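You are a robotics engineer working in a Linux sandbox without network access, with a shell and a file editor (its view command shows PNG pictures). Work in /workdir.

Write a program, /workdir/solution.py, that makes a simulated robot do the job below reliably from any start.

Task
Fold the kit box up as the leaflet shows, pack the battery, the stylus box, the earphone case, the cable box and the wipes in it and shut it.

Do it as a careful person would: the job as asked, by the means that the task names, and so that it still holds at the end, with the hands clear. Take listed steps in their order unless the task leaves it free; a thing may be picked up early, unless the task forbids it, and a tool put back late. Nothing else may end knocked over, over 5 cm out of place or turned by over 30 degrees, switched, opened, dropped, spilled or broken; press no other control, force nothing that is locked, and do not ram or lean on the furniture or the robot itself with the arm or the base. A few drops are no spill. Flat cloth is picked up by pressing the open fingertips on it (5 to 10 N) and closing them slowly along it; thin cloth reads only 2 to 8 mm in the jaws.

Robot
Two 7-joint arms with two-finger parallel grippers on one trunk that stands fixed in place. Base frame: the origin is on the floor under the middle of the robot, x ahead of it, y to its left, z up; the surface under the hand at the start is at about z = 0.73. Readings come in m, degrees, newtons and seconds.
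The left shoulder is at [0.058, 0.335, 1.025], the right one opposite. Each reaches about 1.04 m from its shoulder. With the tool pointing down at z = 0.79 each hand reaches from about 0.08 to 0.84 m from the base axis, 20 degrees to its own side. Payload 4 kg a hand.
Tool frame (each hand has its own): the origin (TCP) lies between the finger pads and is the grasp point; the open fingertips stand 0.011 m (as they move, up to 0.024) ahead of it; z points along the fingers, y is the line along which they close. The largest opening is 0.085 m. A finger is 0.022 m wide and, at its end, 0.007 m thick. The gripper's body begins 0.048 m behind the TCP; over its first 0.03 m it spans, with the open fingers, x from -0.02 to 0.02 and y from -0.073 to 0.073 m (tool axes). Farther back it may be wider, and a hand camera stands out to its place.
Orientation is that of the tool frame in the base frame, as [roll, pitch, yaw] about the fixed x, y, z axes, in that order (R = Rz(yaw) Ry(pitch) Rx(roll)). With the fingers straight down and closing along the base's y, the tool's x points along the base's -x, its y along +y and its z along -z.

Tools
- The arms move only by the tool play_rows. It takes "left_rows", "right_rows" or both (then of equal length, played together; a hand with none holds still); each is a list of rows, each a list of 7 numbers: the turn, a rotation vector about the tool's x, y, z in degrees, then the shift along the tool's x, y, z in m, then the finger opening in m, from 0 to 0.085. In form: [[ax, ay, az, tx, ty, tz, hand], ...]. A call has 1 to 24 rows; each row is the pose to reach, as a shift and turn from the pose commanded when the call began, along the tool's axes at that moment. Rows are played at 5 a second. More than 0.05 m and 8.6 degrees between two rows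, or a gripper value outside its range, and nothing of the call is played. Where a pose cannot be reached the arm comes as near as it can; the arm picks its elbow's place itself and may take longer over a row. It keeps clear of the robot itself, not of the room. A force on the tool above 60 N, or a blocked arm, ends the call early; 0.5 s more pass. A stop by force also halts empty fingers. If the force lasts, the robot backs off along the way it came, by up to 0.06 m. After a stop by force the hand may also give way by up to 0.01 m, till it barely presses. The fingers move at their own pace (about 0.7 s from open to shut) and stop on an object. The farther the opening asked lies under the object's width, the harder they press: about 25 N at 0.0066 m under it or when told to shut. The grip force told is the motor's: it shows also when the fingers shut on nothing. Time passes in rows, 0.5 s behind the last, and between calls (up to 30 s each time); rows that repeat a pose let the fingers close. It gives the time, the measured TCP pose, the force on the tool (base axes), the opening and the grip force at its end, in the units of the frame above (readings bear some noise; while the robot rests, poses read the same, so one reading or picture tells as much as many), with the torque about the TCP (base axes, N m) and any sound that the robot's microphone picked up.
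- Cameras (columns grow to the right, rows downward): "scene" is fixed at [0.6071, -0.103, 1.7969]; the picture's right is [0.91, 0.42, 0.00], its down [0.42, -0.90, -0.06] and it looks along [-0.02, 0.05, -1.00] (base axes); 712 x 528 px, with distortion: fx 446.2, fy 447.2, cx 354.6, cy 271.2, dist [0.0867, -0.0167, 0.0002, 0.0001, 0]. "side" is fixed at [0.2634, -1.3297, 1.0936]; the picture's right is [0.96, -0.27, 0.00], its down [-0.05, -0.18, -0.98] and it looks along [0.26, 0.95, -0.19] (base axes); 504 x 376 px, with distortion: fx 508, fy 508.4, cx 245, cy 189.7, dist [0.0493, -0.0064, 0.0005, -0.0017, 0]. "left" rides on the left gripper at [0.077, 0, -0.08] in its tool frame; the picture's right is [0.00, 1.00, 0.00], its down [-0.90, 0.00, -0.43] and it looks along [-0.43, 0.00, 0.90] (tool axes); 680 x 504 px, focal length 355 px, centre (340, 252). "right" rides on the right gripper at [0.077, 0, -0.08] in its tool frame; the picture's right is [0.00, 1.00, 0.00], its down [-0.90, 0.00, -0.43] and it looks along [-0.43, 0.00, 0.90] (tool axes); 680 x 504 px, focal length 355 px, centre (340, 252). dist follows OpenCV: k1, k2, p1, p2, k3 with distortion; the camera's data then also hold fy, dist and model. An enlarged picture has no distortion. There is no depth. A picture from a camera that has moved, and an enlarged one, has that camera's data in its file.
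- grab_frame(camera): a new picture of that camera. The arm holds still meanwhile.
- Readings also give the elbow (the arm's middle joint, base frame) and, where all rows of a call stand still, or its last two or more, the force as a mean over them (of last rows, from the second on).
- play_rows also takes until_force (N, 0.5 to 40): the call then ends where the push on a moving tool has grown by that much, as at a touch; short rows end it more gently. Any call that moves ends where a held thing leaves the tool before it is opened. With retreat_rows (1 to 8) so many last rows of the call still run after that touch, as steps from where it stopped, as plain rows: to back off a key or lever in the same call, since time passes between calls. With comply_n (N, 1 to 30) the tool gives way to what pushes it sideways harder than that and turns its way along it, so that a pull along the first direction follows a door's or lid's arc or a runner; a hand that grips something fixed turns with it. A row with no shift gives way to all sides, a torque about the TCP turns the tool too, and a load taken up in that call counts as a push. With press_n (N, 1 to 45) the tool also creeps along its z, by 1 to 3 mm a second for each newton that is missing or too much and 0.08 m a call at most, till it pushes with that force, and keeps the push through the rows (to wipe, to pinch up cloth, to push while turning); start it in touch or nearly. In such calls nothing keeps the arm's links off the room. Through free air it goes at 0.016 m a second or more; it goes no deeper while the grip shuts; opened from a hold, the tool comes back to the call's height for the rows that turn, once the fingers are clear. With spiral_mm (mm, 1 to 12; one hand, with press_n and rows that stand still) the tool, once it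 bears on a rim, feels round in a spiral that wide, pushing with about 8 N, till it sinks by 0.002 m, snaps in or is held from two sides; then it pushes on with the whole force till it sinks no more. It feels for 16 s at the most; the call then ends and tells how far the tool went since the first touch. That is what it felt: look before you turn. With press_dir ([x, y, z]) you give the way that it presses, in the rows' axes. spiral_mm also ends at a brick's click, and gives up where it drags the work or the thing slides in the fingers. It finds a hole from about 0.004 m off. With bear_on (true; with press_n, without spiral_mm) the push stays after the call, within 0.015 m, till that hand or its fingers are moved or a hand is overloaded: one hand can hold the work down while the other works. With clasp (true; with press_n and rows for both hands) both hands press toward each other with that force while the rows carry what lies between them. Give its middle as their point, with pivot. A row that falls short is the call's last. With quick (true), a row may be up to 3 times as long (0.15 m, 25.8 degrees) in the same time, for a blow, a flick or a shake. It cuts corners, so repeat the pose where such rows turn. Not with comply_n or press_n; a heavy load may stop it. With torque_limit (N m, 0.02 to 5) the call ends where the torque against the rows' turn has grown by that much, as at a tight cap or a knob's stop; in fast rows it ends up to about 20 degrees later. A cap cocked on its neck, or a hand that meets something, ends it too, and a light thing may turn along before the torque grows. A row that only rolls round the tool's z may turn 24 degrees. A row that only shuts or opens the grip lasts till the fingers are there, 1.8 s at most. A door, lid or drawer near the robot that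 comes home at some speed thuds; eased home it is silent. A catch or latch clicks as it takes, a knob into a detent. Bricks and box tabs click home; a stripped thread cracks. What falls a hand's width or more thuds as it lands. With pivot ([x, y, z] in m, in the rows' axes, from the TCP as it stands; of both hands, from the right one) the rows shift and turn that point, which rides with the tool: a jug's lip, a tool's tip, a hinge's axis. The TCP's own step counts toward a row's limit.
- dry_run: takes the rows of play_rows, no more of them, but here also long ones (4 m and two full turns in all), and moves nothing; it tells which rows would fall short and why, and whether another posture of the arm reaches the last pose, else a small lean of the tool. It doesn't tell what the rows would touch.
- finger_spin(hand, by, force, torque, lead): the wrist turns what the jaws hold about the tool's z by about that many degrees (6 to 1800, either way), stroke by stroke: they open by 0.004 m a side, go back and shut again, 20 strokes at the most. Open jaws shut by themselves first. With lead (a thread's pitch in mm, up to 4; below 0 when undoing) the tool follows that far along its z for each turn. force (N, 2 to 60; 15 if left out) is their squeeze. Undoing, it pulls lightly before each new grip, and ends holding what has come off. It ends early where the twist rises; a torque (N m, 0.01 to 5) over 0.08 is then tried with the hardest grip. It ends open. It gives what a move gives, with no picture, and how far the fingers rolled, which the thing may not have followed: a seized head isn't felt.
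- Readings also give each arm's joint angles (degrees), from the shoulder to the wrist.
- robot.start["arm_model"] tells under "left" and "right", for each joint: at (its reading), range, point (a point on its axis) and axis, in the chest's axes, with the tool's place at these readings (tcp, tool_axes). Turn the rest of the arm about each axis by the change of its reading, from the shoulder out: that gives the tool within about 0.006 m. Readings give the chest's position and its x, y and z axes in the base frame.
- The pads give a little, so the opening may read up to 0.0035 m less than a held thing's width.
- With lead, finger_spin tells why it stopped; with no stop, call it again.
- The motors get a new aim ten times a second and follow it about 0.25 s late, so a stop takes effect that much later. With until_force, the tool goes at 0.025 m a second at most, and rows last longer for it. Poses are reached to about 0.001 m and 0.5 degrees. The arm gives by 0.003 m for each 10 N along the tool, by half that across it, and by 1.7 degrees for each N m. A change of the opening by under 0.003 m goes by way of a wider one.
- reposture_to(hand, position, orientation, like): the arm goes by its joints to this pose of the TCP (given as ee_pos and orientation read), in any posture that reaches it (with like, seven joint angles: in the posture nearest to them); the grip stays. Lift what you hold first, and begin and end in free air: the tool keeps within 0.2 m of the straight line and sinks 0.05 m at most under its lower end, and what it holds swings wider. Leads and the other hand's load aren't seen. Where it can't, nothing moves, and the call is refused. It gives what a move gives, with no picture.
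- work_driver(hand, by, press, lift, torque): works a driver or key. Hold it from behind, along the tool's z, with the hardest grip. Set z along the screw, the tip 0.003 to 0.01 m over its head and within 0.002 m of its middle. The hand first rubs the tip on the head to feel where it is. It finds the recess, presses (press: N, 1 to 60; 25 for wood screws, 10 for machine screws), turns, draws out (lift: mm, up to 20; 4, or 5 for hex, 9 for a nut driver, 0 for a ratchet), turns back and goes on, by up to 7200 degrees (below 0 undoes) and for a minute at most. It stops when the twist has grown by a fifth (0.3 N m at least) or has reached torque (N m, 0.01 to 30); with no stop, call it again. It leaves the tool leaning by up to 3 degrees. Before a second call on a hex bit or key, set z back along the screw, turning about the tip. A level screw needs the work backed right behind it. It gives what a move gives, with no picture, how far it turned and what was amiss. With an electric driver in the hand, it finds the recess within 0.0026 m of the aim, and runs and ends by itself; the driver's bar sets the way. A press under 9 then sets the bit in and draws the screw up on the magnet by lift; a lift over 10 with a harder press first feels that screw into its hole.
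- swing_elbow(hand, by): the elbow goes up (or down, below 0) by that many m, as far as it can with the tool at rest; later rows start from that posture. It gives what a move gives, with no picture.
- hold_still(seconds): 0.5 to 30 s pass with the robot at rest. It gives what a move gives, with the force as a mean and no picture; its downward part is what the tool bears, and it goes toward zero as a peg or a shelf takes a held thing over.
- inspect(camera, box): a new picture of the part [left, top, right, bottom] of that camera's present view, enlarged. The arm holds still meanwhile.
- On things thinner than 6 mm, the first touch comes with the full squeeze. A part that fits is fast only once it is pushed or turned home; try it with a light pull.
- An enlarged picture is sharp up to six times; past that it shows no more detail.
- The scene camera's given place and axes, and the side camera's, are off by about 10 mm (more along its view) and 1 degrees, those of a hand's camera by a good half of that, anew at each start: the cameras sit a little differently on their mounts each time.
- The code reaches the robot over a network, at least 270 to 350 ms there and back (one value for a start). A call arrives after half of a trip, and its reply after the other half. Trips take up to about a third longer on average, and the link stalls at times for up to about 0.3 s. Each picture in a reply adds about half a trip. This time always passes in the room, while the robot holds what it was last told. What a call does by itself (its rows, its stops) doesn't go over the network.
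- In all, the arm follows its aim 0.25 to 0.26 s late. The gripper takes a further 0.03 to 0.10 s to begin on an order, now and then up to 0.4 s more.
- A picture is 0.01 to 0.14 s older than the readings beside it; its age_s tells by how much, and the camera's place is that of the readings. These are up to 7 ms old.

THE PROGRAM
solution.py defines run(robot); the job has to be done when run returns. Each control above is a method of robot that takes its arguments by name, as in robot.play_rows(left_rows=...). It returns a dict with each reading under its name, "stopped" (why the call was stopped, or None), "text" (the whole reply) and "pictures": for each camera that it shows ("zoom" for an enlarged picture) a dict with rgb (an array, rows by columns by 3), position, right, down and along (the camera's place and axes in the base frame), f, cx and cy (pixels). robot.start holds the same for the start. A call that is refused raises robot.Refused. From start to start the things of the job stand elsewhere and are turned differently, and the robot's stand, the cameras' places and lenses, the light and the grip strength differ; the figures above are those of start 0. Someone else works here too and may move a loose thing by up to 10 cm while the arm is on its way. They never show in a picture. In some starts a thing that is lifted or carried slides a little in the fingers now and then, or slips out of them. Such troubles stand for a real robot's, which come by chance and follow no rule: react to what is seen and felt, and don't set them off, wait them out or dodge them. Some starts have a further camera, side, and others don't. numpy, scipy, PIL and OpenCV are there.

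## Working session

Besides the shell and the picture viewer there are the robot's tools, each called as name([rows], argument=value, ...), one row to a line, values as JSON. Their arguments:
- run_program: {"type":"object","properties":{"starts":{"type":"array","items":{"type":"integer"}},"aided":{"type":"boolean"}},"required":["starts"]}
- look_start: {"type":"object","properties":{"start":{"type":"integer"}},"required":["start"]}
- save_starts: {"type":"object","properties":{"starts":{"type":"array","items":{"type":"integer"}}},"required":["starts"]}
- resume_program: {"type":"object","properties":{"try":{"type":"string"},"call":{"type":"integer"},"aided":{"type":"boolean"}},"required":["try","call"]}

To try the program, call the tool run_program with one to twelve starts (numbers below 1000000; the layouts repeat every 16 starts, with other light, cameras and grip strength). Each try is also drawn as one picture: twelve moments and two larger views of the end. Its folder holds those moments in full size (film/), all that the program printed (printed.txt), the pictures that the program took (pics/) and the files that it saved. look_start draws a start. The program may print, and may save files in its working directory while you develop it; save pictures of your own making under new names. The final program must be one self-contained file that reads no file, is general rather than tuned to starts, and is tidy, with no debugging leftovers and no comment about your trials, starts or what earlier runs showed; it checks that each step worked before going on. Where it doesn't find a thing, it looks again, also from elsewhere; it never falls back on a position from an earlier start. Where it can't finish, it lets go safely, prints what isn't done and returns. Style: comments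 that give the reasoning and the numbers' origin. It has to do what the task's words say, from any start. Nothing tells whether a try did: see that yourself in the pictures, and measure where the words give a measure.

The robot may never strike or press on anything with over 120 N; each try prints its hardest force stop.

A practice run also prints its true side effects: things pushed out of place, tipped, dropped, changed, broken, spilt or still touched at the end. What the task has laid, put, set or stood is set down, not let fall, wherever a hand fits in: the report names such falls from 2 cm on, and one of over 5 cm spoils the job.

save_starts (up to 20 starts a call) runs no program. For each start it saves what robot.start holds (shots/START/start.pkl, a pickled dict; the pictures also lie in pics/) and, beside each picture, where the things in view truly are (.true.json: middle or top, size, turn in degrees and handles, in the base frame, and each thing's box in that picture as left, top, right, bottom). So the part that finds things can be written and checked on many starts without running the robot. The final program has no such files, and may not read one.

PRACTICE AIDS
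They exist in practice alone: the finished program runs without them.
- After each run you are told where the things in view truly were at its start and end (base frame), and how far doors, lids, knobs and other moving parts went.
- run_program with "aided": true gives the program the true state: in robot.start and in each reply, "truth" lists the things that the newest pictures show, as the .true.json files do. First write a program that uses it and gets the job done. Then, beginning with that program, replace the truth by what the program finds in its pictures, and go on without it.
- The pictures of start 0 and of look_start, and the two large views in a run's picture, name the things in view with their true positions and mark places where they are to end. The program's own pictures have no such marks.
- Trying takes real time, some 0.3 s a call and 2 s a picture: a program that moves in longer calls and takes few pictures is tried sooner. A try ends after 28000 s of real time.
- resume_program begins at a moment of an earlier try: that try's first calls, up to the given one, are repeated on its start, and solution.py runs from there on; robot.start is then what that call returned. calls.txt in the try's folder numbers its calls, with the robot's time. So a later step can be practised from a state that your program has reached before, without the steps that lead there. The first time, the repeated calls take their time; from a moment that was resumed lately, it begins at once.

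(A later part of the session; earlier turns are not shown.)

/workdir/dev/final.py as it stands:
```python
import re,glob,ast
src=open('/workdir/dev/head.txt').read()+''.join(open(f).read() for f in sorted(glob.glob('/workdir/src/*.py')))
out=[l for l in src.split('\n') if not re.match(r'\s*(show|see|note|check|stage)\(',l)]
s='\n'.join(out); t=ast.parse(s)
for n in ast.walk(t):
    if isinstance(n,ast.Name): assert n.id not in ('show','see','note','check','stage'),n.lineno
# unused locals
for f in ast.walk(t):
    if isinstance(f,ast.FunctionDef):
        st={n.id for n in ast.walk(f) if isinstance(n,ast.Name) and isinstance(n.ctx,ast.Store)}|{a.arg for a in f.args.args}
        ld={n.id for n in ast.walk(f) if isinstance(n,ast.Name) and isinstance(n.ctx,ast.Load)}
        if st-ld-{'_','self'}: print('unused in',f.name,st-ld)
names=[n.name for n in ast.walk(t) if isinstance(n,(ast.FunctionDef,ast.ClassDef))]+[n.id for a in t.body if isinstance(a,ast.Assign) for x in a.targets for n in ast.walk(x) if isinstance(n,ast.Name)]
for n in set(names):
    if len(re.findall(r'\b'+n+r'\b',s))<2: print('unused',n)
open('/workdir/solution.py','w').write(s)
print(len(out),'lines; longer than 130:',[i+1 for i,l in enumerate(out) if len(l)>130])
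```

```bash
cd /workdir && for d in runs/067_*; do echo "#### $d"; grep -E "INJECT|^up l|^lifted|    (up|left|rest|end|back) |STOP|Stopped|folded, packed|measure " $d/log.txt | awk '/INJECT/{p=1} p' | grep -v "# measure" | sed -E 's/ (LBE|LFE|RBE|RFE|LS|RS)=[-0-9]+//g' | cut -c1-110 | uniq; done
```

```text
#### runs/067_start0
INJECT front 2
up l [ 1.9 70.4 72.7] F [-0.7 -0.4  1. ] w0.1  t210
    up BW=0 FW=5 IW=62 WT=2 err [-1.  2.] -0.2
    left BW=0 FW=5 IW=62 LID=-0 WT=2 err [-1.  2.] -0.2
up l [ 2.4 74.7 68.1] F [ 0.4  6.8 -2.8] w3.3  t220
    up BW=2 FW=92 IW=-2 WT=-1 err [-1.  2.] -0.2
    left BW=0 FW=46 IW=25 LID=-0 WT=2 err [-1.  2.] -0.2
INJECT lid 2
lifted r [ 109.7 -127.9  121.1] F [-1.  -0.1  0.1] w0.0  t440
    left BW=0 FW=89 IW=87 WT=92 err [-0.  1.] 0.1
lifted r [ 108.6 -128.1  119. ] F [-1.1 -1.5 -0.9] w2.5  t463
    left BW=14 FW=89 IW=87 WT=92 err [-1.  1.] 0.2
    back BW=88 FW=89 IW=87 LID=9 TF=63 WT=92 err [-1.  1.] 0.2
    rest BW=38 FW=89 IW=87 TF=63 WT=92 err [-1.  2.] 0.2
    end FW=89 IW=89 LW=96 LID=93 TF=87 RW=96 WT=90 err [-0. -1.] -0.0
The box is folded, packed and shut.
#### runs/067_start1
INJECT front 6
up l [ 0.8 72.7 69.2] F [-0.9  1.2  0.1] w0.0  t210
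    up BW=0 FW=25 IW=57 WT=4 err [1. 2.] -0.4
    left BW=0 FW=25 IW=57 LID=-0 WT=4 err [1. 2.] -0.4
up l [ 2.4 76.7 69.8] F [ 3.2  4.7 -4.3] w3.4  t221
    up BW=6 FW=85 IW=-1 WT=1 err [0. 2.] -0.4
    left BW=0 FW=42 IW=26 LID=-0 WT=4 err [1. 2.] -0.4
INJECT lid 6
lifted r [ 110.4 -127.3  120.7] F [-0.9  0.   0.6] w0.0  t418
    left BW=3 FW=90 IW=88 WT=92 err [ 0. -1.] 0.1
lifted r [ 111.  -129.8  120.4] F [ 0.1 -3.  -2.2] w3.2  t441
    left BW=15 FW=89 IW=88 WT=92 err [1. 0.] 0.4
    back BW=88 FW=90 IW=88 LID=9 TF=62 WT=92 err [1. 2.] 0.4
    rest BW=39 FW=89 IW=88 TF=62 WT=91 err [-0.  4.] 0.4
    end FW=89 IW=89 LID=94 TF=86 RW=96 WT=90 err [-0.  0.] 0.0
The box is folded, packed and shut.
#### runs/067_start2
INJECT front 0
up l [ 0.  72.5 69.7] F [ 0.2 -0.2  0.6] w0.0  t202
    up BW=0 FW=4 IW=59 LID=-0 WT=3 err [-1.  2.] -0.1
    left BW=0 FW=4 IW=59 LID=-0 WT=3 err [-1.  2.] -0.1
up l [ 1.5 76.  67.8] F [ 2.7  5.6 -3.1] w2.6  t211
    up BW=2 FW=91 IW=-1 LID=-0 WT=0 err [-2.  2.] -0.1
    left BW=0 FW=45 IW=24 LID=-0 WT=3 err [-2.  2.] -0.1
INJECT lid 0
lifted r [ 109.  -128.5  119.6] F [-0.3  0.9  0.2] w0.2  t406
    left BW=0 FW=89 IW=89 WT=90 err [-1.  2.] 0.4
lifted r [ 109.1 -133.1  120.4] F [-1.5 -3.   4.3] w3.0  t428
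    left BW=13 FW=89 IW=89 WT=90 err [-1.  2.] 0.6
    back BW=88 FW=89 IW=89 LID=10 TF=61 WT=90 err [-1.  2.] 0.6
    rest BW=37 FW=89 IW=89 TF=61 WT=90 err [-1.  3.] 0.6
    end FW=89 IW=90 LW=96 LID=94 TF=86 WT=89 err [-2. -1.] 0.7
The box is folded, packed and shut.
#### runs/067_start5
INJECT front 4
up l [-0.  70.6 72.9] F [-0.7 -0.4 -0.7] w0.0  t204
    up BW=0 FW=16 IW=61 WT=3 err [0. 2.] 0.1
    left BW=0 FW=16 IW=61 LID=-0 WT=3 err [0. 2.] 0.1
up l [ 0.2 73.4 70.7] F [-0.4  4.8 -3.8] w2.9  t215
    up BW=7 FW=89 IW=-4 WT=-0 err [0. 2.] 0.1
    left BW=0 FW=44 IW=23 LID=-0 WT=3 err [1. 2.] 0.1
STOP stopped in row 4 (left hand): the held thing left the tool; the commanded pose is now the measured one
INJECT lid 4
lifted r [ 109.3 -127.6  119.7] F [ 0.   0.1 -0.3] w0.0  t411
    left BW=1 FW=90 IW=87 WT=92 err [ 0. -1.] -0.1
lifted r [ 109.8 -129.3  118. ] F [ 1.5 -1.8 -1. ] w3.1  t433
    left BW=15 FW=89 IW=87 WT=92 err [ 0. -1.] 0.6
    back BW=89 FW=89 IW=87 LID=9 TF=63 WT=92 err [ 0. -0.] 0.6
    rest BW=38 FW=89 IW=87 TF=63 WT=92 err [-1.  1.] 0.6
    end FW=89 IW=89 LW=96 LID=94 TF=86 WT=90 err [ 0. -1.] 1.2
The box is folded, packed and shut.
#### runs/067_start6
INJECT front 3
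up l [-1.3 70.7 71.7] F [-0.8  0.7  1.4] w0.1  t202
    up BW=0 FW=6 IW=59 LID=-0 WT=2 err [-2.  2.] 0.2
    left BW=0 FW=6 IW=59 LID=-0 WT=2 err [-2.  2.] 0.2
up l [ 1.1 75.2 68. ] F [ 3.2  4.3 -1.6] w2.6  t213
    up BW=2 FW=91 IW=-1 LID=-0 WT=-0 err [-2.  2.] 0.2
    left BW=0 FW=45 IW=25 LID=-0 WT=2 err [-2.  2.] 0.2
INJECT lid 3
lifted r [ 110.6 -127.4  120.6] F [-1.2 -0.2  0. ] w0.1  t401
    left BW=0 FW=89 IW=87 WT=92 err [-1. -0.] 0.5
lifted r [ 108.3 -127.2  119.8] F [ 0.9 -2.2 -3.8] w3.1  t424
    left BW=15 FW=89 IW=87 WT=92 err [-1. -1.] 0.3
    back BW=89 FW=89 IW=87 LID=9 TF=63 WT=92 err [-1. -1.] 0.3
    rest BW=39 FW=89 IW=87 TF=63 WT=92 err [-3.  1.] 0.3
    end FW=89 IW=89 LW=96 LID=94 TF=86 RW=96 WT=90 err [-2.  1.] 0.4
The box is folded, packed and shut.
```

```bash
cd /workdir && python3 dev/final.py && awk 'length>120' solution.py | wc -l && grep -n -E "open\(|truth|INJECT|pickle|print\(" solution.py; sed -n '/def raise_front/,/def roll_front/p;/def raise_back/,/def lower_lid/p' solution.py; cp solution.py dev/solution_run068.py
```

```text
unused run
1429 lines; longer than 130: []
0
1424:        print("The box is folded, packed and shut.")
1426:        print(f"Stopped: {trouble}. Not done: {', '.join(name for name, _ in steps)}.")
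    def raise_front(self):
        """The inner wall is folded up first; it is then the handle by which the front wall is raised."""
        hand = "left"
        crest = WALL + WALL_TOP
        self.look_from(left=To((0, 170, 100), pointing(-180)), right=To((0, -130, 100)))
        # A thing may lie right at the blank's edge. Coming off the card, the fingers nudge it rather than land on it.
        self.go(hand, To((0, 160, 40)), To((0, 160, 10)), To((0, 194, 10)), To((0, 188, 40)), step=15)
        flap = Flap((0, HALF_Y + crest - 3), (0, -1), INNER + 3, 2 * HALF_X)
        self.fold_flap(hand, -180, "inner wall", flap, (0, -50), -90, 122)
        for _ in range(3):
            self.go(hand, To((0, 135, 66), opening=60), STAY, STAY)
            self.go(hand, To((0, 133, 18)), To((0, 131, 18), opening=30), To((0, HALF_Y + crest, 18), opening=0),
                    STAY, STAY, step=30)
            self.go(hand, *[To((0, HALF_Y + crest * cos(a), 18 + crest * sin(a)), load=(0, 7 * sin(a), -7 * cos(a)))
                            for a in range(10, 91, 10)], STAY, step=20)
            # If the inner wall has slipped out on the way, the jaws have shut on nothing.
            held = self.layers(hand)
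            self.go(hand, To((0, 88, 68)), To((0, 98, 70), opening=44), To((0, 108, 110)))
            if held:
                return
            self.go(hand, To((0, 135, 110), opening=60))
        raise Trouble("the front wall could not be raised")

    def roll_front(self):
    def raise_back(self):
        """Lifting the lid by a wing breaks the back wall's crease and leaves room for the fingers behind it.

        A crease gives at once when it is bent back, so the jaws hold the wing a little past square.
        """
        def hold(angle, above=0.0, opening=None):
            lift = turn((-1, 0, 0), angle)
            attitude = lift @ turn((0, -1, 0), 10) @ pointing(90, 27, -90)
            tip = vec(0, -HALF_Y, 0) + lift @ vec(LID_X - 3.5, -135, 19 + above)
            return To(tip - UP * lowest_corner(attitude, 3), attitude, opening)

        def push(angle, offset=8.0):
            """The fingers lean away, so that they bear on the lid's corner and clear the flap that sticks out there."""
            return To(self.behind_lid(angle, offset), pointing(90, 25, -90), 0, (0, -1.5, 0))

        self.both([To((-40, 0, 110), pointing(-180, 24, 90), 0)], [To((100, -280, 100))])
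        for _ in range(3):
            self.look_from(left=To((-40, 0, 110)), right=hold(0, 60, 34))
            self.pin("left", -40, 0, 24)
            self.go("right", hold(0), To(opening=0), STAY, step=30)
            self.go("right", *[hold(angle) for angle in range(6, 61, 6)], STAY, STAY, step=20)
            held = self.layers("right")
            self.go("right", To(opening=34), To((100, -160, 185)), To((60, -260, 185)))
            if held:
                break
            # A panel that has slipped out on the way has sprung back to anything up to 25 degrees.
            self.folds["back wall"] = (12, 12)
            self.go("right", hold(0, 110))
            self.unpin(110)
        else:
            raise Trouble("the lid could not be lifted by its wing")
        for _ in range(3):
            self.go("right", To((0, -310, 150), pointing(90, 25, -90), 0))
            self.go("right", push(12, 35))
            self.go("right", *[push(angle) for angle in np.linspace(12, 94, 8)], STAY, STAY, step=14)
            self.go("right", *[push(angle, 15) for angle in (75, 60, 45)],
                    To((0, -290, 120)), To((0, -300, 240), pointing(0)), step=30)
            # The panel springs back to about 38 degrees, which bares the table under the lid's last 40 mm.
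            if self.stands("right", "back wall", Flap((0, LID_END + 70), (0, 1), 70, 2 * LID_X)):
                break
        else:
            raise Trouble("the back wall does not stay up")
        self.unpin(120)
        self.folds.update({"back wall": (38, 8), "lid": (3, 6)})

    def lower_lid(self):
```

run_program(starts=[269,289,290,291,293,294,295,296,297,298,300,301])

```text
start 269: the program ran to its end; ended at 624 s after 325 calls; force stops 0; side effects: none; picture: runs/068_start269/film.png
truly, at the start (base frame, m): kit box middle [0.491, -0.204, 0.731], turned 177.0 degrees; battery middle [0.401, 0.024, 0.739], turned -94.0 degrees; kit box inside top [0.491, -0.206, 0.733], turned 177.0 degrees; stylus box middle [0.466, 0.118, 0.738], turned -75.0 degrees; earphone case middle [0.586, 0.058, 0.739], turned 178.0 degrees; cable box middle [0.67, 0.16, 0.739], turned 68.0 degrees; wipes middle [0.655, 0.033, 0.738], turned -154.0 degrees; grey castor wheel middle [0.433, 0.208, 0.739], turned -90.0 degrees; castor body middle [0.574, 0.268, 0.757], turned -90.0 degrees; kit box back wall middle [0.485, -0.303, 0.731], turned to -0.0 degrees (shut 90.0, open 0.0); grey castor wheel middle [0.433, 0.292, 0.739], turned -90.0 degrees; kit box front wall middle [0.497, -0.105, 0.731], turned to -0.0 degrees (shut 90.0, open 0.0); kit box inner wall middle [0.5, -0.054, 0.731], turned to 0.0 degrees (shut 90.0, open 0.0); kit box left side middle [0.63, -0.213, 0.731], turned to 0.0 degrees (shut 90.0, open 0.0); kit box wall top middle [0.499, -0.079, 0.731], turned to -0.0 degrees (shut 90.0, open 0.0); kit box right side middle [0.352, -0.196, 0.731], turned to 0.0 degrees (shut 90.0, open 0.0)
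truly, at the end (base frame, m): kit box middle [0.528, -0.156, 0.731], turned -179.0 degrees; battery middle [0.474, -0.19, 0.742], turned -89.0 degrees; kit box inside top [0.528, -0.158, 0.733], turned -179.0 degrees; stylus box middle [0.577, -0.195, 0.741], turned -89.0 degrees; earphone case middle [0.465, -0.131, 0.742], turned -179.0 degrees; cable box middle [0.592, -0.139, 0.742], turned 1.0 degrees; wipes middle [0.526, -0.135, 0.741], turned -179.0 degrees; kit box wall top middle [0.527, -0.082, 0.777], turned to 89.8 degrees (shut 90.0, open 0.0); kit box front wall middle [0.527, -0.079, 0.754], turned to 89.3 degrees (shut 90.0, open 0.0); kit box inner wall middle [0.527, -0.086, 0.755], turned to 89.3 degrees (shut 90.0, open 0.0); kit box lid flap middle [0.527, -0.09, 0.752], turned to 85.6 degrees (shut 90.0, open 0.0); kit box right front ear middle [0.439, -0.084, 0.754], turned to 89.6 degrees (shut 90.0, open 0.0); kit box left front ear middle [0.615, -0.081, 0.754], turned to 89.6 degrees (shut 90.0, open 0.0); kit box lid middle [0.528, -0.162, 0.773], turned to 94.2 degrees (shut 90.0, open 0.0); kit box back wall middle [0.529, -0.233, 0.754], turned to 88.4 degrees (shut 90.0, open 0.0); kit box right lid wing middle [0.418, -0.162, 0.756], turned to 95.7 degrees (shut 90.0, open 0.0)
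truly, parts that move: kit box back wall turns from 90 (shut) to 0 (open) degrees: -0 at the start, -0.4 to 90.9 on the way, 88.4 at the end; kit box front wall turns from 90 (shut) to 0 (open) degrees: -0 at the start, -0.2 to 91.2 on the way, 89.3 at the end; kit box inner wall turns from 90 (shut) to 0 (open) degrees: 0 at the start, 0 to 127.8 on the way, 89.3 at the end; kit box left side turns from 90 (shut) to 0 (open) degrees: 0 at the start, 0 to 147.1 on the way, 89.5 at the end; kit box wall top turns from 90 (shut) to 0 (open) degrees: -0 at the start, -0 to 93.9 on the way, 89.8 at the end; kit box right side turns from 90 (shut) to 0 (open) degrees: 0 at the start, 0 to 147.2 on the way, 89.5 at the end; kit box right lid wing turns from 90 (shut) to 0 (open) degrees: 0 at the start, 0 to 172 on the way, 95.7 at the end; kit box lid turns from 90 (shut) to 0 (open) degrees: 0 at the start, -2.4 to 94.2 on the way, 94.2 at the end
The box is folded, packed and shut.

start 289: the program ran to its end; ended at 634 s after 328 calls; force stops 0; side effects: none; picture: runs/068_start289/film.png
truly, at the start (base frame, m): kit box middle [0.535, -0.252, 0.731], turned 165.0 degrees; battery middle [0.443, 0.028, 0.739], turned 66.0 degrees; kit box inside top [0.535, -0.254, 0.733], turned 165.0 degrees; stylus box middle [0.377, 0.149, 0.738], turned 180.0 degrees; earphone case middle [0.556, -0.008, 0.739], turned -96.0 degrees; cable box middle [0.512, 0.112, 0.739], turned -97.0 degrees; wipes middle [0.659, -0.013, 0.738], turned -2.0 degrees; castor body middle [0.574, 0.218, 0.757], turned -90.0 degrees; kit box back wall middle [0.51, -0.348, 0.731], turned to -0.0 degrees (shut 90.0, open 0.0); kit box right side middle [0.401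, -0.217, 0.731], turned to 0.0 degrees (shut 90.0, open 0.0); kit box right back ear middle [0.376, -0.312, 0.731], turned to 0.0 degrees (shut 90.0, open 0.0); grey castor wheel middle [0.433, 0.158, 0.739], turned -90.0 degrees; body rest middle [0.58, 0.218, 0.745], turned -90.0 degrees; grey castor wheel middle [0.433, 0.242, 0.739], turned -90.0 degrees; castor stem middle [0.433, 0.315, 0.758], turned -90.0 degrees; kit box front wall middle [0.56, -0.156, 0.731], turned to -0.0 degrees (shut 90.0, open 0.0)
truly, at the end (base frame, m): kit box middle [0.525, -0.224, 0.731], turned -179.0 degrees; battery middle [0.473, -0.257, 0.742], turned 90.0 degrees; kit box inside top [0.525, -0.226, 0.733], turned -179.0 degrees; stylus box middle [0.577, -0.263, 0.741], turned 91.0 degrees; earphone case middle [0.462, -0.2, 0.742], turned -179.0 degrees; cable box middle [0.591, -0.211, 0.742], turned -179.0 degrees; wipes middle [0.523, -0.201, 0.741], turned 0.0 degrees; kit box wall top middle [0.524, -0.151, 0.777], turned to 87.7 degrees (shut 90.0, open 0.0); kit box front wall middle [0.524, -0.148, 0.754], turned to 89.3 degrees (shut 90.0, open 0.0); kit box inner wall middle [0.524, -0.155, 0.755], turned to 91.4 degrees (shut 90.0, open 0.0); kit box lid flap middle [0.524, -0.159, 0.753], turned to 85.5 degrees (shut 90.0, open 0.0); kit box left front ear middle [0.612, -0.15, 0.754], turned to 89.6 degrees (shut 90.0, open 0.0); kit box right front ear middle [0.436, -0.152, 0.754], turned to 89.6 degrees (shut 90.0, open 0.0); kit box lid middle [0.525, -0.231, 0.774], turned to 94.2 degrees (shut 90.0, open 0.0); kit box back wall middle [0.526, -0.302, 0.754], turned to 88.0 degrees (shut 90.0, open 0.0); kit box left lid wing middle [0.635, -0.228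, 0.757], turned to 95.6 degrees (shut 90.0, open 0.0)
truly, parts that move: kit box back wall turns from 90 (shut) to 0 (open) degrees: -0 at the start, -0.1 to 90.9 on the way, 88 at the end; kit box right side turns from 90 (shut) to 0 (open) degrees: 0 at the start, 0 to 147.3 on the way, 89.5 at the end; kit box right back ear turns from 90 (shut) to 0 (open) degrees: 0 at the start, -28.2 to 172 on the way, 96.5 at the end; kit box front wall turns from 90 (shut) to 0 (open) degrees: -0 at the start, -0.2 to 91.6 on the way, 89.3 at the end; kit box right lid wing turns from 90 (shut) to 0 (open) degrees: 0 at the start, 0 to 172 on the way, 95.8 at the end; kit box lid turns from 90 (shut) to 0 (open) degrees: 0 at the start, -2.3 to 94.2 on the way, 94.2 at the end; kit box lid flap turns from 90 (shut) to 0 (open) degrees: 0 at the start, 0 to 117.1 on the way, 85.5 at the end; kit box left lid wing turns from 90 (shut) to 0 (open) degrees: 0 at the start, 0 to 172 on the way, 95.6 at the end
The box is folded, packed and shut.

start 290: the program ran to its end; ended at 608 s after 340 calls; force stops 0; side effects: none; picture: runs/068_start290/film.png
truly, at the start (base frame, m): kit box middle [0.407, -0.14, 0.731], turned -155.0 degrees; battery middle [0.31, 0.117, 0.739], turned -88.0 degrees; kit box inside top [0.408, -0.142, 0.733], turned -155.0 degrees; stylus box middle [0.223, 0.148, 0.738], turned -166.0 degrees; earphone case middle [0.438, 0.104, 0.739], turned -79.0 degrees; cable box middle [0.442, 0.207, 0.739], turned 49.0 degrees; wipes middle [0.531, 0.131, 0.738], turned -159.0 degrees; castor body middle [0.424, 0.367, 0.757], turned -90.0 degrees; kit box back wall middle [0.449, -0.23, 0.731], turned to 0.0 degrees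 (shut 90.0, open 0.0); kit box left back ear middle [0.575, -0.171, 0.731], turned to 0.0 degrees (shut 90.0, open 0.0); body rest middle [0.43, 0.368, 0.745], turned -90.0 degrees; kit box left side middle [0.533, -0.082, 0.731], turned to 0.0 degrees (shut 90.0, open 0.0); kit box left lid wing middle [0.607, -0.264, 0.731], turned to 0.0 degrees (shut 90.0, open 0.0); kit box lid middle [0.488, -0.316, 0.731], turned to 0.0 degrees (shut 90.0, open 0.0); kit box lid flap middle [0.526, -0.397, 0.731], turned to 0.0 degrees (shut 90.0, open 0.0); kit box front wall middle [0.365, -0.05, 0.731], turned to -0.0 degrees (shut 90.0, open 0.0)
truly, at the end (base frame, m): kit box middle [0.445, -0.123, 0.731], turned -178.0 degrees; battery middle [0.388, -0.158, 0.742], turned -88.0 degrees; kit box inside top [0.445, -0.125, 0.733], turned -178.0 degrees; stylus box middle [0.494, -0.164, 0.741], turned 92.0 degrees; earphone case middle [0.379, -0.1, 0.742], turned 2.0 degrees; cable box middle [0.509, -0.107, 0.742], turned 2.0 degrees; wipes middle [0.445, -0.1, 0.741], turned -178.0 degrees; kit box wall top middle [0.443, -0.05, 0.777], turned to 89.0 degrees (shut 90.0, open 0.0); kit box front wall middle [0.442, -0.046, 0.754], turned to 89.3 degrees (shut 90.0, open 0.0); kit box inner wall middle [0.443, -0.054, 0.755], turned to 90.1 degrees (shut 90.0, open 0.0); kit box lid flap middle [0.443, -0.058, 0.755], turned to 86.8 degrees (shut 90.0, open 0.0); kit box right front ear middle [0.355, -0.053, 0.754], turned to 89.6 degrees (shut 90.0, open 0.0); kit box left front ear middle [0.531, -0.047, 0.754], turned to 89.6 degrees (shut 90.0, open 0.0); kit box lid middle [0.445, -0.13, 0.775], turned to 93.0 degrees (shut 90.0, open 0.0); kit box back wall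 middle [0.448, -0.201, 0.754], turned to 88.1 degrees (shut 90.0, open 0.0); kit box right lid wing middle [0.335, -0.131, 0.758], turned to 95.3 degrees (shut 90.0, open 0.0)
truly, parts that move: kit box back wall turns from 90 (shut) to 0 (open) degrees: 0 at the start, -0.3 to 90.8 on the way, 88.1 at the end; kit box left back ear turns from 90 (shut) to 0 (open) degrees: 0 at the start, -29.9 to 172 on the way, 90.8 at the end; kit box left side turns from 90 (shut) to 0 (open) degrees: 0 at the start, 0 to 147.9 on the way, 89.5 at the end; kit box left lid wing turns from 90 (shut) to 0 (open) degrees: 0 at the start, 0 to 172 on the way, 95.7 at the end; kit box lid turns from 90 (shut) to 0 (open) degrees: 0 at the start, -2.2 to 93 on the way, 93 at the end; kit box lid flap turns from 90 (shut) to 0 (open) degrees: 0 at the start, 0 to 122.8 on the way, 86.8 at the end; kit box front wall turns from 90 (shut) to 0 (open) degrees: -0 at the start, -0.2 to 91.8 on the way, 89.3 at the end; kit box right lid wing turns from 90 (shut) to 0 (open) degrees: 0 at the start, 0 to 172 on the way, 95.3 at the end
The box is folded, packed and shut.

start 291: the program ran to its end; ended at 665 s after 360 calls; force stops 0; side effects: none; picture: runs/068_start291/film.png
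truly, at the start (base frame, m): kit box middle [0.402, -0.209, 0.731], turned -166.0 degrees; battery middle [0.549, 0.173, 0.739], turned -103.0 degrees; kit box inside top [0.402, -0.211, 0.733], turned -166.0 degrees; stylus box middle [0.253, 0.014, 0.738], turned -166.0 degrees; earphone case middle [0.331, 0.02, 0.739], turned 11.0 degrees; cable box middle [0.418, 0.169, 0.739], turned -90.0 degrees; wipes middle [0.529, 0.039, 0.738], turned 27.0 degrees; castor body middle [0.424, 0.267, 0.757], turned -90.0 degrees; kit box left back ear middle [0.561, -0.271, 0.731], turned to 0.0 degrees (shut 90.0, open 0.0); body rest middle [0.43, 0.268, 0.745], turned -90.0 degrees; leaflet middle [0.715, -0.16, 0.863], turned -93.0 degrees; kit box back wall middle [0.426, -0.306, 0.731], turned to -0.0 degrees (shut 90.0, open 0.0); kit box left side middle [0.537, -0.175, 0.731], turned to 0.0 degrees (shut 90.0, open 0.0); kit box left lid wing middle [0.575, -0.368, 0.731], turned to 0.0 degrees (shut 90.0, open 0.0); kit box lid middle [0.449, -0.397, 0.731], turned to 0.0 degrees (shut 90.0, open 0.0); kit box left front ear middle [0.512, -0.077, 0.731], turned to -0.0 degrees (shut 90.0, open 0.0)
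truly, at the end (base frame, m): kit box middle [0.44, -0.175, 0.731], turned -178.0 degrees; battery middle [0.385, -0.21, 0.742], turned -89.0 degrees; kit box inside top [0.44, -0.177, 0.733], turned -178.0 degrees; stylus box middle [0.487, -0.216, 0.741], turned -89.0 degrees; earphone case middle [0.377, -0.154, 0.742], turned 1.0 degrees; cable box middle [0.503, -0.157, 0.742], turned -179.0 degrees; wipes middle [0.44, -0.152, 0.741], turned 1.0 degrees; kit box wall top middle [0.438, -0.101, 0.777], turned to 88.4 degrees (shut 90.0, open 0.0); kit box front wall middle [0.438, -0.098, 0.754], turned to 89.3 degrees (shut 90.0, open 0.0); kit box inner wall middle [0.438, -0.105, 0.755], turned to 90.7 degrees (shut 90.0, open 0.0); kit box lid flap middle [0.438, -0.109, 0.752], turned to 86.2 degrees (shut 90.0, open 0.0); kit box right front ear middle [0.35, -0.104, 0.754], turned to 89.6 degrees (shut 90.0, open 0.0); kit box left front ear middle [0.526, -0.099, 0.754], turned to 89.6 degrees (shut 90.0, open 0.0); kit box lid middle [0.44, -0.181, 0.773], turned to 93.7 degrees (shut 90.0, open 0.0); kit box back wall middle [0.442, -0.252, 0.754], turned to 88.9 degrees (shut 90.0, open 0.0); kit box right lid wing middle [0.33, -0.182, 0.756], turned to 95.7 degrees (shut 90.0, open 0.0)
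truly, parts that move: kit box left back ear turns from 90 (shut) to 0 (open) degrees: 0 at the start, -33.9 to 172 on the way, 92.9 at the end; kit box back wall turns from 90 (shut) to 0 (open) degrees: -0 at the start, -0.2 to 90.9 on the way, 88.9 at the end; kit box left side turns from 90 (shut) to 0 (open) degrees: 0 at the start, 0 to 148.9 on the way, 89.5 at the end; kit box left lid wing turns from 90 (shut) to 0 (open) degrees: 0 at the start, 0 to 172 on the way, 96.1 at the end; kit box lid turns from 90 (shut) to 0 (open) degrees: 0 at the start, -2.2 to 93.7 on the way, 93.7 at the end; kit box left front ear turns from 90 (shut) to 0 (open) degrees: -0 at the start, -34 to 172 on the way, 89.6 at the end; kit box right lid wing turns from 90 (shut) to 0 (open) degrees: 0 at the start, 0 to 172 on the way, 95.7 at the end; kit box lid flap turns from 90 (shut) to 0 (open) degrees: 0 at the start, 0 to 119.4 on the way, 86.2 at the end
The box is folded, packed and shut.

start 293: the program ran to its end; ended at 576 s after 317 calls; force stops 0; side effects: none; picture: runs/068_start293/film.png
truly, at the start (base frame, m): kit box middle [0.458, -0.152, 0.731], turned -156.0 degrees; battery middle [0.457, 0.101, 0.739], turned -179.0 degrees; kit box inside top [0.458, -0.153, 0.733], turned -156.0 degrees; stylus box middle [0.35, 0.128, 0.738], turned -120.0 degrees; earphone case middle [0.618, 0.137, 0.739], turned 122.0 degrees; cable box middle [0.539, 0.171, 0.739], turned -169.0 degrees; wipes middle [0.463, 0.225, 0.738], turned -110.0 degrees; castor body middle [0.524, 0.317, 0.757], turned -90.0 degrees; body rest middle [0.53, 0.318, 0.745], turned -90.0 degrees; castor stem middle [0.383, 0.415, 0.758], turned -90.0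 degrees; kit box front wall middle [0.417, -0.061, 0.731], turned to -0.0 degrees (shut 90.0, open 0.0); grey castor wheel middle [0.383, 0.342, 0.739], turned -90.0 degrees; kit box wall top middle [0.406, -0.038, 0.731], turned to -0.0 degrees (shut 90.0, open 0.0); castor axle middle [0.401, 0.496, 0.771], turned -90.0 degrees; grey castor wheel middle [0.383, 0.258, 0.739], turned -90.0 degrees; kit box inner wall middle [0.396, -0.015, 0.731], turned to 0.0 degrees (shut 90.0, open 0.0)
truly, at the end (base frame, m): kit box middle [0.474, -0.137, 0.731], turned -179.0 degrees; battery middle [0.42, -0.168, 0.742], turned 91.0 degrees; kit box inside top [0.474, -0.139, 0.733], turned -179.0 degrees; stylus box middle [0.524, -0.176, 0.741], turned -89.0 degrees; earphone case middle [0.411, -0.112, 0.742], turned -179.0 degrees; cable box middle [0.538, -0.121, 0.742], turned -179.0 degrees; wipes middle [0.474, -0.114, 0.741], turned -179.0 degrees; kit box wall top middle [0.474, -0.063, 0.777], turned to 90.1 degrees (shut 90.0, open 0.0); kit box front wall middle [0.473, -0.06, 0.754], turned to 89.3 degrees (shut 90.0, open 0.0); kit box inner wall middle [0.474, -0.067, 0.754], turned to 89.0 degrees (shut 90.0, open 0.0); kit box lid flap middle [0.474, -0.072, 0.756], turned to 86.0 degrees (shut 90.0, open 0.0); kit box right front ear middle [0.385, -0.065, 0.754], turned to 89.6 degrees (shut 90.0, open 0.0); kit box left front ear middle [0.562, -0.063, 0.754], turned to 89.6 degrees (shut 90.0, open 0.0); kit box lid middle [0.474, -0.144, 0.775], turned to 93.6 degrees (shut 90.0, open 0.0); kit box back wall middle [0.475, -0.215, 0.754], turned to 87.3 degrees (shut 90.0, open 0.0); kit box right lid wing middle [0.364, -0.143, 0.758], turned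 to 95.2 degrees (shut 90.0, open 0.0)
truly, parts that move: kit box front wall turns from 90 (shut) to 0 (open) degrees: -0 at the start, -0.2 to 91.7 on the way, 89.3 at the end; kit box wall top turns from 90 (shut) to 0 (open) degrees: -0 at the start, -0.3 to 94 on the way, 90.1 at the end; kit box inner wall turns from 90 (shut) to 0 (open) degrees: 0 at the start, -1.3 to 125.4 on the way, 89 at the end; kit box right lid wing turns from 90 (shut) to 0 (open) degrees: 0 at the start, 0 to 172 on the way, 95.2 at the end; kit box right back ear turns from 90 (shut) to 0 (open) degrees: 0 at the start, -25 to 172 on the way, 90.4 at the end; kit box lid flap turns from 90 (shut) to 0 (open) degrees: 0 at the start, 0 to 121.6 on the way, 86 at the end; kit box left front ear turns from 90 (shut) to 0 (open) degrees: -0 at the start, -27.3 to 172 on the way, 89.6 at the end; kit box lid turns from 90 (shut) to 0 (open) degrees: 0 at the start, -2.2 to 93.6 on the way, 93.6 at the end
The box is folded, packed and shut.

start 294: the program ran to its end; ended at 624 s after 329 calls; force stops 0; side effects: none; picture: runs/068_start294/film.png
truly, at the start (base frame, m): kit box middle [0.478, -0.038, 0.731], turned 174.0 degrees; battery middle [0.391, 0.168, 0.739], turned -89.0 degrees; kit box inside top [0.478, -0.039, 0.733], turned 174.0 degrees; stylus box middle [0.393, 0.27, 0.738], turned -86.0 degrees; earphone case middle [0.516, 0.198, 0.739], turned -140.0 degrees; cable box middle [0.5, 0.299, 0.739], turned 143.0 degrees; wipes middle [0.6, 0.227, 0.738], turned -164.0 degrees; castor body middle [0.524, 0.418, 0.757], turned -90.0 degrees; body rest middle [0.53, 0.418, 0.745], turned -90.0 degrees; grey castor wheel middle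 [0.383, 0.442, 0.739], turned -90.0 degrees; castor stem middle [0.383, 0.515, 0.758], turned -90.0 degrees; grey castor wheel middle [0.383, 0.358, 0.739], turned -90.0 degrees; kit box back wall middle [0.469, -0.136, 0.731], turned to -0.0 degrees (shut 90.0, open 0.0); kit box left back ear middle [0.607, -0.149, 0.731], turned to 0.0 degrees (shut 90.0, open 0.0); kit box left side middle [0.617, -0.051, 0.731], turned to 0.0 degrees (shut 90.0, open 0.0); kit box lid middle [0.46, -0.23, 0.731], turned to 0.0 degrees (shut 90.0, open 0.0)
truly, at the end (base frame, m): kit box middle [0.479, 0.007, 0.731], turned -180.0 degrees; battery middle [0.43, -0.03, 0.742], turned -89.0 degrees; kit box inside top [0.479, 0.005, 0.733], turned -180.0 degrees; stylus box middle [0.529, -0.031, 0.741], turned -89.0 degrees; earphone case middle [0.417, 0.029, 0.742], turned -179.0 degrees; cable box middle [0.544, 0.022, 0.742], turned -179.0 degrees; wipes middle [0.477, 0.028, 0.741], turned -180.0 degrees; kit box wall top middle [0.479, 0.081, 0.777], turned to 90.1 degrees (shut 90.0, open 0.0); kit box front wall middle [0.479, 0.084, 0.754], turned to 89.3 degrees (shut 90.0, open 0.0); kit box inner wall middle [0.479, 0.077, 0.754], turned to 89.0 degrees (shut 90.0, open 0.0); kit box lid flap middle [0.479, 0.073, 0.752], turned to 86.0 degrees (shut 90.0, open 0.0); kit box right front ear middle [0.391, 0.08, 0.754], turned to 89.6 degrees (shut 90.0, open 0.0); kit box left front ear middle [0.567, 0.081, 0.754], turned to 89.6 degrees (shut 90.0, open 0.0); kit box lid middle [0.479, 0.001, 0.773], turned to 93.9 degrees (shut 90.0, open 0.0); kit box back wall middle [0.48, -0.07, 0.754], turned to 88.7 degrees (shut 90.0, open 0.0); kit box right lid wing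 middle [0.369, 0.002, 0.756], turned to 96.2 degrees (shut 90.0, open 0.0)
truly, parts that move: kit box back wall turns from 90 (shut) to 0 (open) degrees: -0 at the start, -0.2 to 91 on the way, 88.7 at the end; kit box left back ear turns from 90 (shut) to 0 (open) degrees: 0 at the start, -26.8 to 172 on the way, 90.7 at the end; kit box left side turns from 90 (shut) to 0 (open) degrees: 0 at the start, 0 to 146.6 on the way, 89.5 at the end; kit box lid turns from 90 (shut) to 0 (open) degrees: 0 at the start, -2.1 to 93.9 on the way, 93.9 at the end; kit box lid flap turns from 90 (shut) to 0 (open) degrees: 0 at the start, 0 to 118.1 on the way, 86 at the end; kit box inner wall turns from 90 (shut) to 0 (open) degrees: 0 at the start, -2.9 to 125.2 on the way, 89 at the end; kit box left lid wing turns from 90 (shut) to 0 (open) degrees: 0 at the start, 0 to 172 on the way, 96.1 at the end; kit box wall top turns from 90 (shut) to 0 (open) degrees: -0 at the start, -0 to 93.9 on the way, 90.1 at the end
The box is folded, packed and shut.

start 295: the program ran to its end; ended at 630 s after 336 calls; force stops 0; side effects: none; picture: runs/068_start295/film.png
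truly, at the start (base frame, m): kit box middle [0.422, -0.123, 0.731], turned 175.0 degrees; battery middle [0.353, 0.128, 0.739], turned -79.0 degrees; kit box inside top [0.422, -0.125, 0.733], turned 175.0 degrees; stylus box middle [0.347, 0.208, 0.738], turned -82.0 degrees; earphone case middle [0.479, 0.169, 0.739], turned 175.0 degrees; cable box middle [0.476, 0.266, 0.739], turned 133.0 degrees; wipes middle [0.605, 0.241, 0.738], turned -160.0 degrees; castor body middle [0.474, 0.367, 0.757], turned -90.0 degrees; body rest middle [0.48, 0.368, 0.745], turned -90.0 degrees; kit box left side middle [0.561, -0.134, 0.731], turned to 0.0 degrees (shut 90.0, open 0.0); kit box left front ear middle [0.569, -0.033, 0.731], turned to -0.0 degrees (shut 90.0, open 0.0); kit box left back ear middle [0.553, -0.233, 0.731], turned to 0.0 degrees (shut 90.0, open 0.0); leaflet middle [0.763, -0.048, 0.863], turned -92.0 degrees; kit box front wall middle [0.43, -0.024, 0.731], turned to -0.0 degrees (shut 90.0, open 0.0); grey castor wheel middle [0.333, 0.308, 0.739], turned -90.0 degrees; kit box back wall middle [0.415, -0.222, 0.731], turned to -0.0 degrees (shut 90.0, open 0.0)
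truly, at the end (base frame, m): kit box middle [0.46, -0.074, 0.731], turned -179.0 degrees; battery middle [0.405, -0.109, 0.742], turned -89.0 degrees; kit box inside top [0.46, -0.076, 0.733], turned -179.0 degrees; stylus box middle [0.51, -0.115, 0.741], turned -89.0 degrees; earphone case middle [0.396, -0.05, 0.742], turned -179.0 degrees; cable box middle [0.525, -0.056, 0.742], turned -179.0 degrees; wipes middle [0.459, -0.049, 0.741], turned -179.0 degrees; kit box wall top middle [0.458, -0.001, 0.777], turned to 89.9 degrees (shut 90.0, open 0.0); kit box front wall middle [0.458, 0.003, 0.754], turned to 89.3 degrees (shut 90.0, open 0.0); kit box inner wall middle [0.458, -0.005, 0.754], turned to 89.2 degrees (shut 90.0, open 0.0); kit box lid flap middle [0.459, -0.009, 0.752], turned to 86.0 degrees (shut 90.0, open 0.0); kit box left front ear middle [0.546, 0.001, 0.754], turned to 89.6 degrees (shut 90.0, open 0.0); kit box right front ear middle [0.37, -0.003, 0.754], turned to 89.6 degrees (shut 90.0, open 0.0); kit box lid middle [0.46, -0.08, 0.773], turned to 93.9 degrees (shut 90.0, open 0.0); kit box left lid wing middle [0.57, -0.076, 0.756], turned to 95.8 degrees (shut 90.0, open 0.0); kit box back wall middle [0.462, -0.151, 0.754], turned to 88.6 degrees (shut 90.0, open 0.0)
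truly, parts that move: kit box left side turns from 90 (shut) to 0 (open) degrees: 0 at the start, 0 to 148.1 on the way, 89.9 at the end; kit box left front ear turns from 90 (shut) to 0 (open) degrees: -0 at the start, -31.3 to 172 on the way, 89.6 at the end; kit box left back ear turns from 90 (shut) to 0 (open) degrees: 0 at the start, -31.2 to 172 on the way, 98.7 at the end; kit box front wall turns from 90 (shut) to 0 (open) degrees: -0 at the start, -0.2 to 91.6 on the way, 89.3 at the end; kit box back wall turns from 90 (shut) to 0 (open) degrees: -0 at the start, -0.2 to 90.9 on the way, 88.6 at the end; kit box lid flap turns from 90 (shut) to 0 (open) degrees: 0 at the start, 0 to 118.8 on the way, 86 at the end; kit box lid turns from 90 (shut) to 0 (open) degrees: 0 at the start, -2.1 to 93.9 on the way, 93.9 at the end; kit box inner wall turns from 90 (shut) to 0 (open) degrees: 0 at the start, -1.5 to 128.6 on the way, 89.2 at the end
The box is folded, packed and shut.

start 296: the program ran to its end; ended at 593 s after 322 calls; force stops 0; side effects: none; picture: runs/068_start296/film.png
truly, at the start (base frame, m): kit box middle [0.446, -0.06, 0.731], turned 170.0 degrees; battery middle [0.392, 0.183, 0.739], turned -96.0 degrees; kit box inside top [0.446, -0.062, 0.733], turned 170.0 degrees; stylus box middle [0.425, 0.287, 0.738], turned 87.0 degrees; earphone case middle [0.537, 0.312, 0.739], turned -11.0 degrees; cable box middle [0.636, 0.257, 0.739], turned -158.0 degrees; wipes middle [0.527, 0.205, 0.738], turned -169.0 degrees; kit box left side middle [0.583, -0.085, 0.731], turned to 0.0 degrees (shut 90.0, open 0.0); kit box left back ear middle [0.566, -0.182, 0.731], turned to 0.0 degrees (shut 90.0,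 open 0.0); kit box back wall middle [0.429, -0.158, 0.731], turned to -0.0 degrees (shut 90.0, open 0.0); kit box left front ear middle [0.601, 0.016, 0.731], turned to -0.0 degrees (shut 90.0, open 0.0); kit box front wall middle [0.463, 0.037, 0.731], turned to -0.0 degrees (shut 90.0, open 0.0); kit box wall top middle [0.468, 0.063, 0.731], turned to -0.0 degrees (shut 90.0, open 0.0); kit box left lid wing middle [0.539, -0.276, 0.731], turned to 0.0 degrees (shut 90.0, open 0.0); leaflet middle [0.797, -0.023, 0.863], turned -100.0 degrees; kit box inner wall middle [0.472, 0.088, 0.731], turned to -0.0 degrees (shut 90.0, open 0.0)
truly, at the end (base frame, m): kit box middle [0.478, -0.02, 0.731], turned 180.0 degrees; battery middle [0.422, -0.052, 0.742], turned -90.0 degrees; kit box inside top [0.478, -0.022, 0.733], turned 180.0 degrees; stylus box middle [0.527, -0.059, 0.741], turned 90.0 degrees; earphone case middle [0.414, 0.008, 0.742], turned 0.0 degrees; cable box middle [0.542, -0.005, 0.742], turned -180.0 degrees; wipes middle [0.477, 0.003, 0.741], turned 180.0 degrees; kit box wall top middle [0.478, 0.053, 0.777], turned to 90.0 degrees (shut 90.0, open 0.0); kit box front wall middle [0.478, 0.057, 0.754], turned to 89.3 degrees (shut 90.0, open 0.0); kit box inner wall middle [0.478, 0.05, 0.754], turned to 89.1 degrees (shut 90.0, open 0.0); kit box lid flap middle [0.478, 0.046, 0.752], turned to 87.4 degrees (shut 90.0, open 0.0); kit box right front ear middle [0.39, 0.053, 0.754], turned to 89.6 degrees (shut 90.0, open 0.0); kit box left front ear middle [0.566, 0.053, 0.754], turned to 89.6 degrees (shut 90.0, open 0.0); kit box lid middle [0.478, -0.025, 0.773], turned to 92.7 degrees (shut 90.0, open 0.0); kit box back wall middle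 [0.478, -0.097, 0.754], turned to 89.9 degrees (shut 90.0, open 0.0); kit box right lid wing middle [0.368, -0.023, 0.756], turned to 95.9 degrees (shut 90.0, open 0.0)
truly, parts that move: kit box left side turns from 90 (shut) to 0 (open) degrees: 0 at the start, 0 to 146 on the way, 89.5 at the end; kit box left back ear turns from 90 (shut) to 0 (open) degrees: 0 at the start, -25.2 to 172 on the way, 99.1 at the end; kit box back wall turns from 90 (shut) to 0 (open) degrees: -0 at the start, -0.2 to 90.8 on the way, 89.9 at the end; kit box left front ear turns from 90 (shut) to 0 (open) degrees: -0 at the start, -25.3 to 172 on the way, 89.6 at the end; kit box front wall turns from 90 (shut) to 0 (open) degrees: -0 at the start, -0.2 to 91.4 on the way, 89.3 at the end; kit box wall top turns from 90 (shut) to 0 (open) degrees: -0 at the start, -0.3 to 93.8 on the way, 90 at the end; kit box left lid wing turns from 90 (shut) to 0 (open) degrees: 0 at the start, 0 to 172 on the way, 95.9 at the end; kit box inner wall turns from 90 (shut) to 0 (open) degrees: -0 at the start, -0.9 to 125.8 on the way, 89.1 at the end
The box is folded, packed and shut.

start 297: the program ran to its end; ended at 603 s after 320 calls; force stops 0; side effects: none; picture: runs/068_start297/film.png
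truly, at the start (base frame, m): kit box middle [0.531, -0.107, 0.731], turned 176.0 degrees; battery middle [0.468, 0.135, 0.739], turned -92.0 degrees; kit box inside top [0.531, -0.109, 0.733], turned 176.0 degrees; stylus box middle [0.417, 0.204, 0.738], turned -93.0 degrees; earphone case middle [0.603, 0.153, 0.739], turned -146.0 degrees; cable box middle [0.536, 0.283, 0.739], turned -73.0 degrees; wipes middle [0.727, 0.13, 0.738], turned 111.0 degrees; castor body middle [0.574, 0.368, 0.757], turned -90.0 degrees; body rest middle [0.58, 0.368, 0.745], turned -90.0 degrees; grey castor wheel middle [0.433, 0.308, 0.739], turned -90.0 degrees; grey castor wheel middle [0.433, 0.392, 0.739], turned -90.0 degrees; kit box back wall middle [0.524, -0.206, 0.731], turned to -0.0 degrees (shut 90.0, open 0.0); castor stem middle [0.433, 0.465, 0.758], turned -90.0 degrees; kit box lid middle [0.518, -0.3, 0.731], turned to 0.0 degrees (shut 90.0, open 0.0); kit box right back ear middle [0.385, -0.196, 0.731], turned to 0.0 degrees (shut 90.0, open 0.0); kit box right side middle [0.392, -0.098, 0.731], turned to 0.0 degrees (shut 90.0, open 0.0)
truly, at the end (base frame, m): kit box middle [0.532, -0.058, 0.731], turned -179.0 degrees; battery middle [0.477, -0.091, 0.742], turned -89.0 degrees; kit box inside top [0.532, -0.06, 0.733], turned -179.0 degrees; stylus box middle [0.581, -0.099, 0.741], turned -89.0 degrees; earphone case middle [0.467, -0.033, 0.742], turned -179.0 degrees; cable box middle [0.596, -0.043, 0.742], turned 1.0 degrees; wipes middle [0.532, -0.034, 0.741], turned -179.0 degrees; kit box wall top middle [0.53, 0.015, 0.777], turned to 89.1 degrees (shut 90.0, open 0.0); kit box front wall middle [0.53, 0.019, 0.754], turned to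 89.3 degrees (shut 90.0, open 0.0); kit box inner wall middle [0.531, 0.012, 0.755], turned to 90.0 degrees (shut 90.0, open 0.0); kit box lid flap middle [0.531, 0.008, 0.752], turned to 86.7 degrees (shut 90.0, open 0.0); kit box right front ear middle [0.442, 0.014, 0.754], turned to 89.6 degrees (shut 90.0, open 0.0); kit box left front ear middle [0.619, 0.017, 0.754], turned to 89.6 degrees (shut 90.0, open 0.0); kit box lid middle [0.532, -0.064, 0.774], turned to 93.3 degrees (shut 90.0, open 0.0); kit box back wall middle [0.533, -0.135, 0.754], turned to 89.0 degrees (shut 90.0, open 0.0); kit box right lid wing middle [0.421, -0.063, 0.756], turned to 95.7 degrees (shut 90.0, open 0.0)
truly, parts that move: kit box back wall turns from 90 (shut) to 0 (open) degrees: -0 at the start, -0.4 to 91 on the way, 89 at the end; kit box lid turns from 90 (shut) to 0 (open) degrees: 0 at the start, -2.5 to 93.3 on the way, 93.3 at the end; kit box right back ear turns from 90 (shut) to 0 (open) degrees: 0 at the start, -25.8 to 172 on the way, 99.4 at the end; kit box right side turns from 90 (shut) to 0 (open) degrees: 0 at the start, 0 to 146.1 on the way, 89.5 at the end; kit box lid flap turns from 90 (shut) to 0 (open) degrees: 0 at the start, 0 to 116.8 on the way, 86.7 at the end; kit box right lid wing turns from 90 (shut) to 0 (open) degrees: 0 at the start, 0 to 172 on the way, 95.7 at the end; kit box inner wall turns from 90 (shut) to 0 (open) degrees: 0 at the start, -1.7 to 128.4 on the way, 90 at the end; kit box wall top turns from 90 (shut) to 0 (open) degrees: -0 at the start, -0 to 93.9 on the way, 89.1 at the end
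The box is folded, packed and shut.

start 298: the program ran to its end; ended at 595 s after 321 calls; force stops 0; side effects: none; picture: runs/068_start298/film.png
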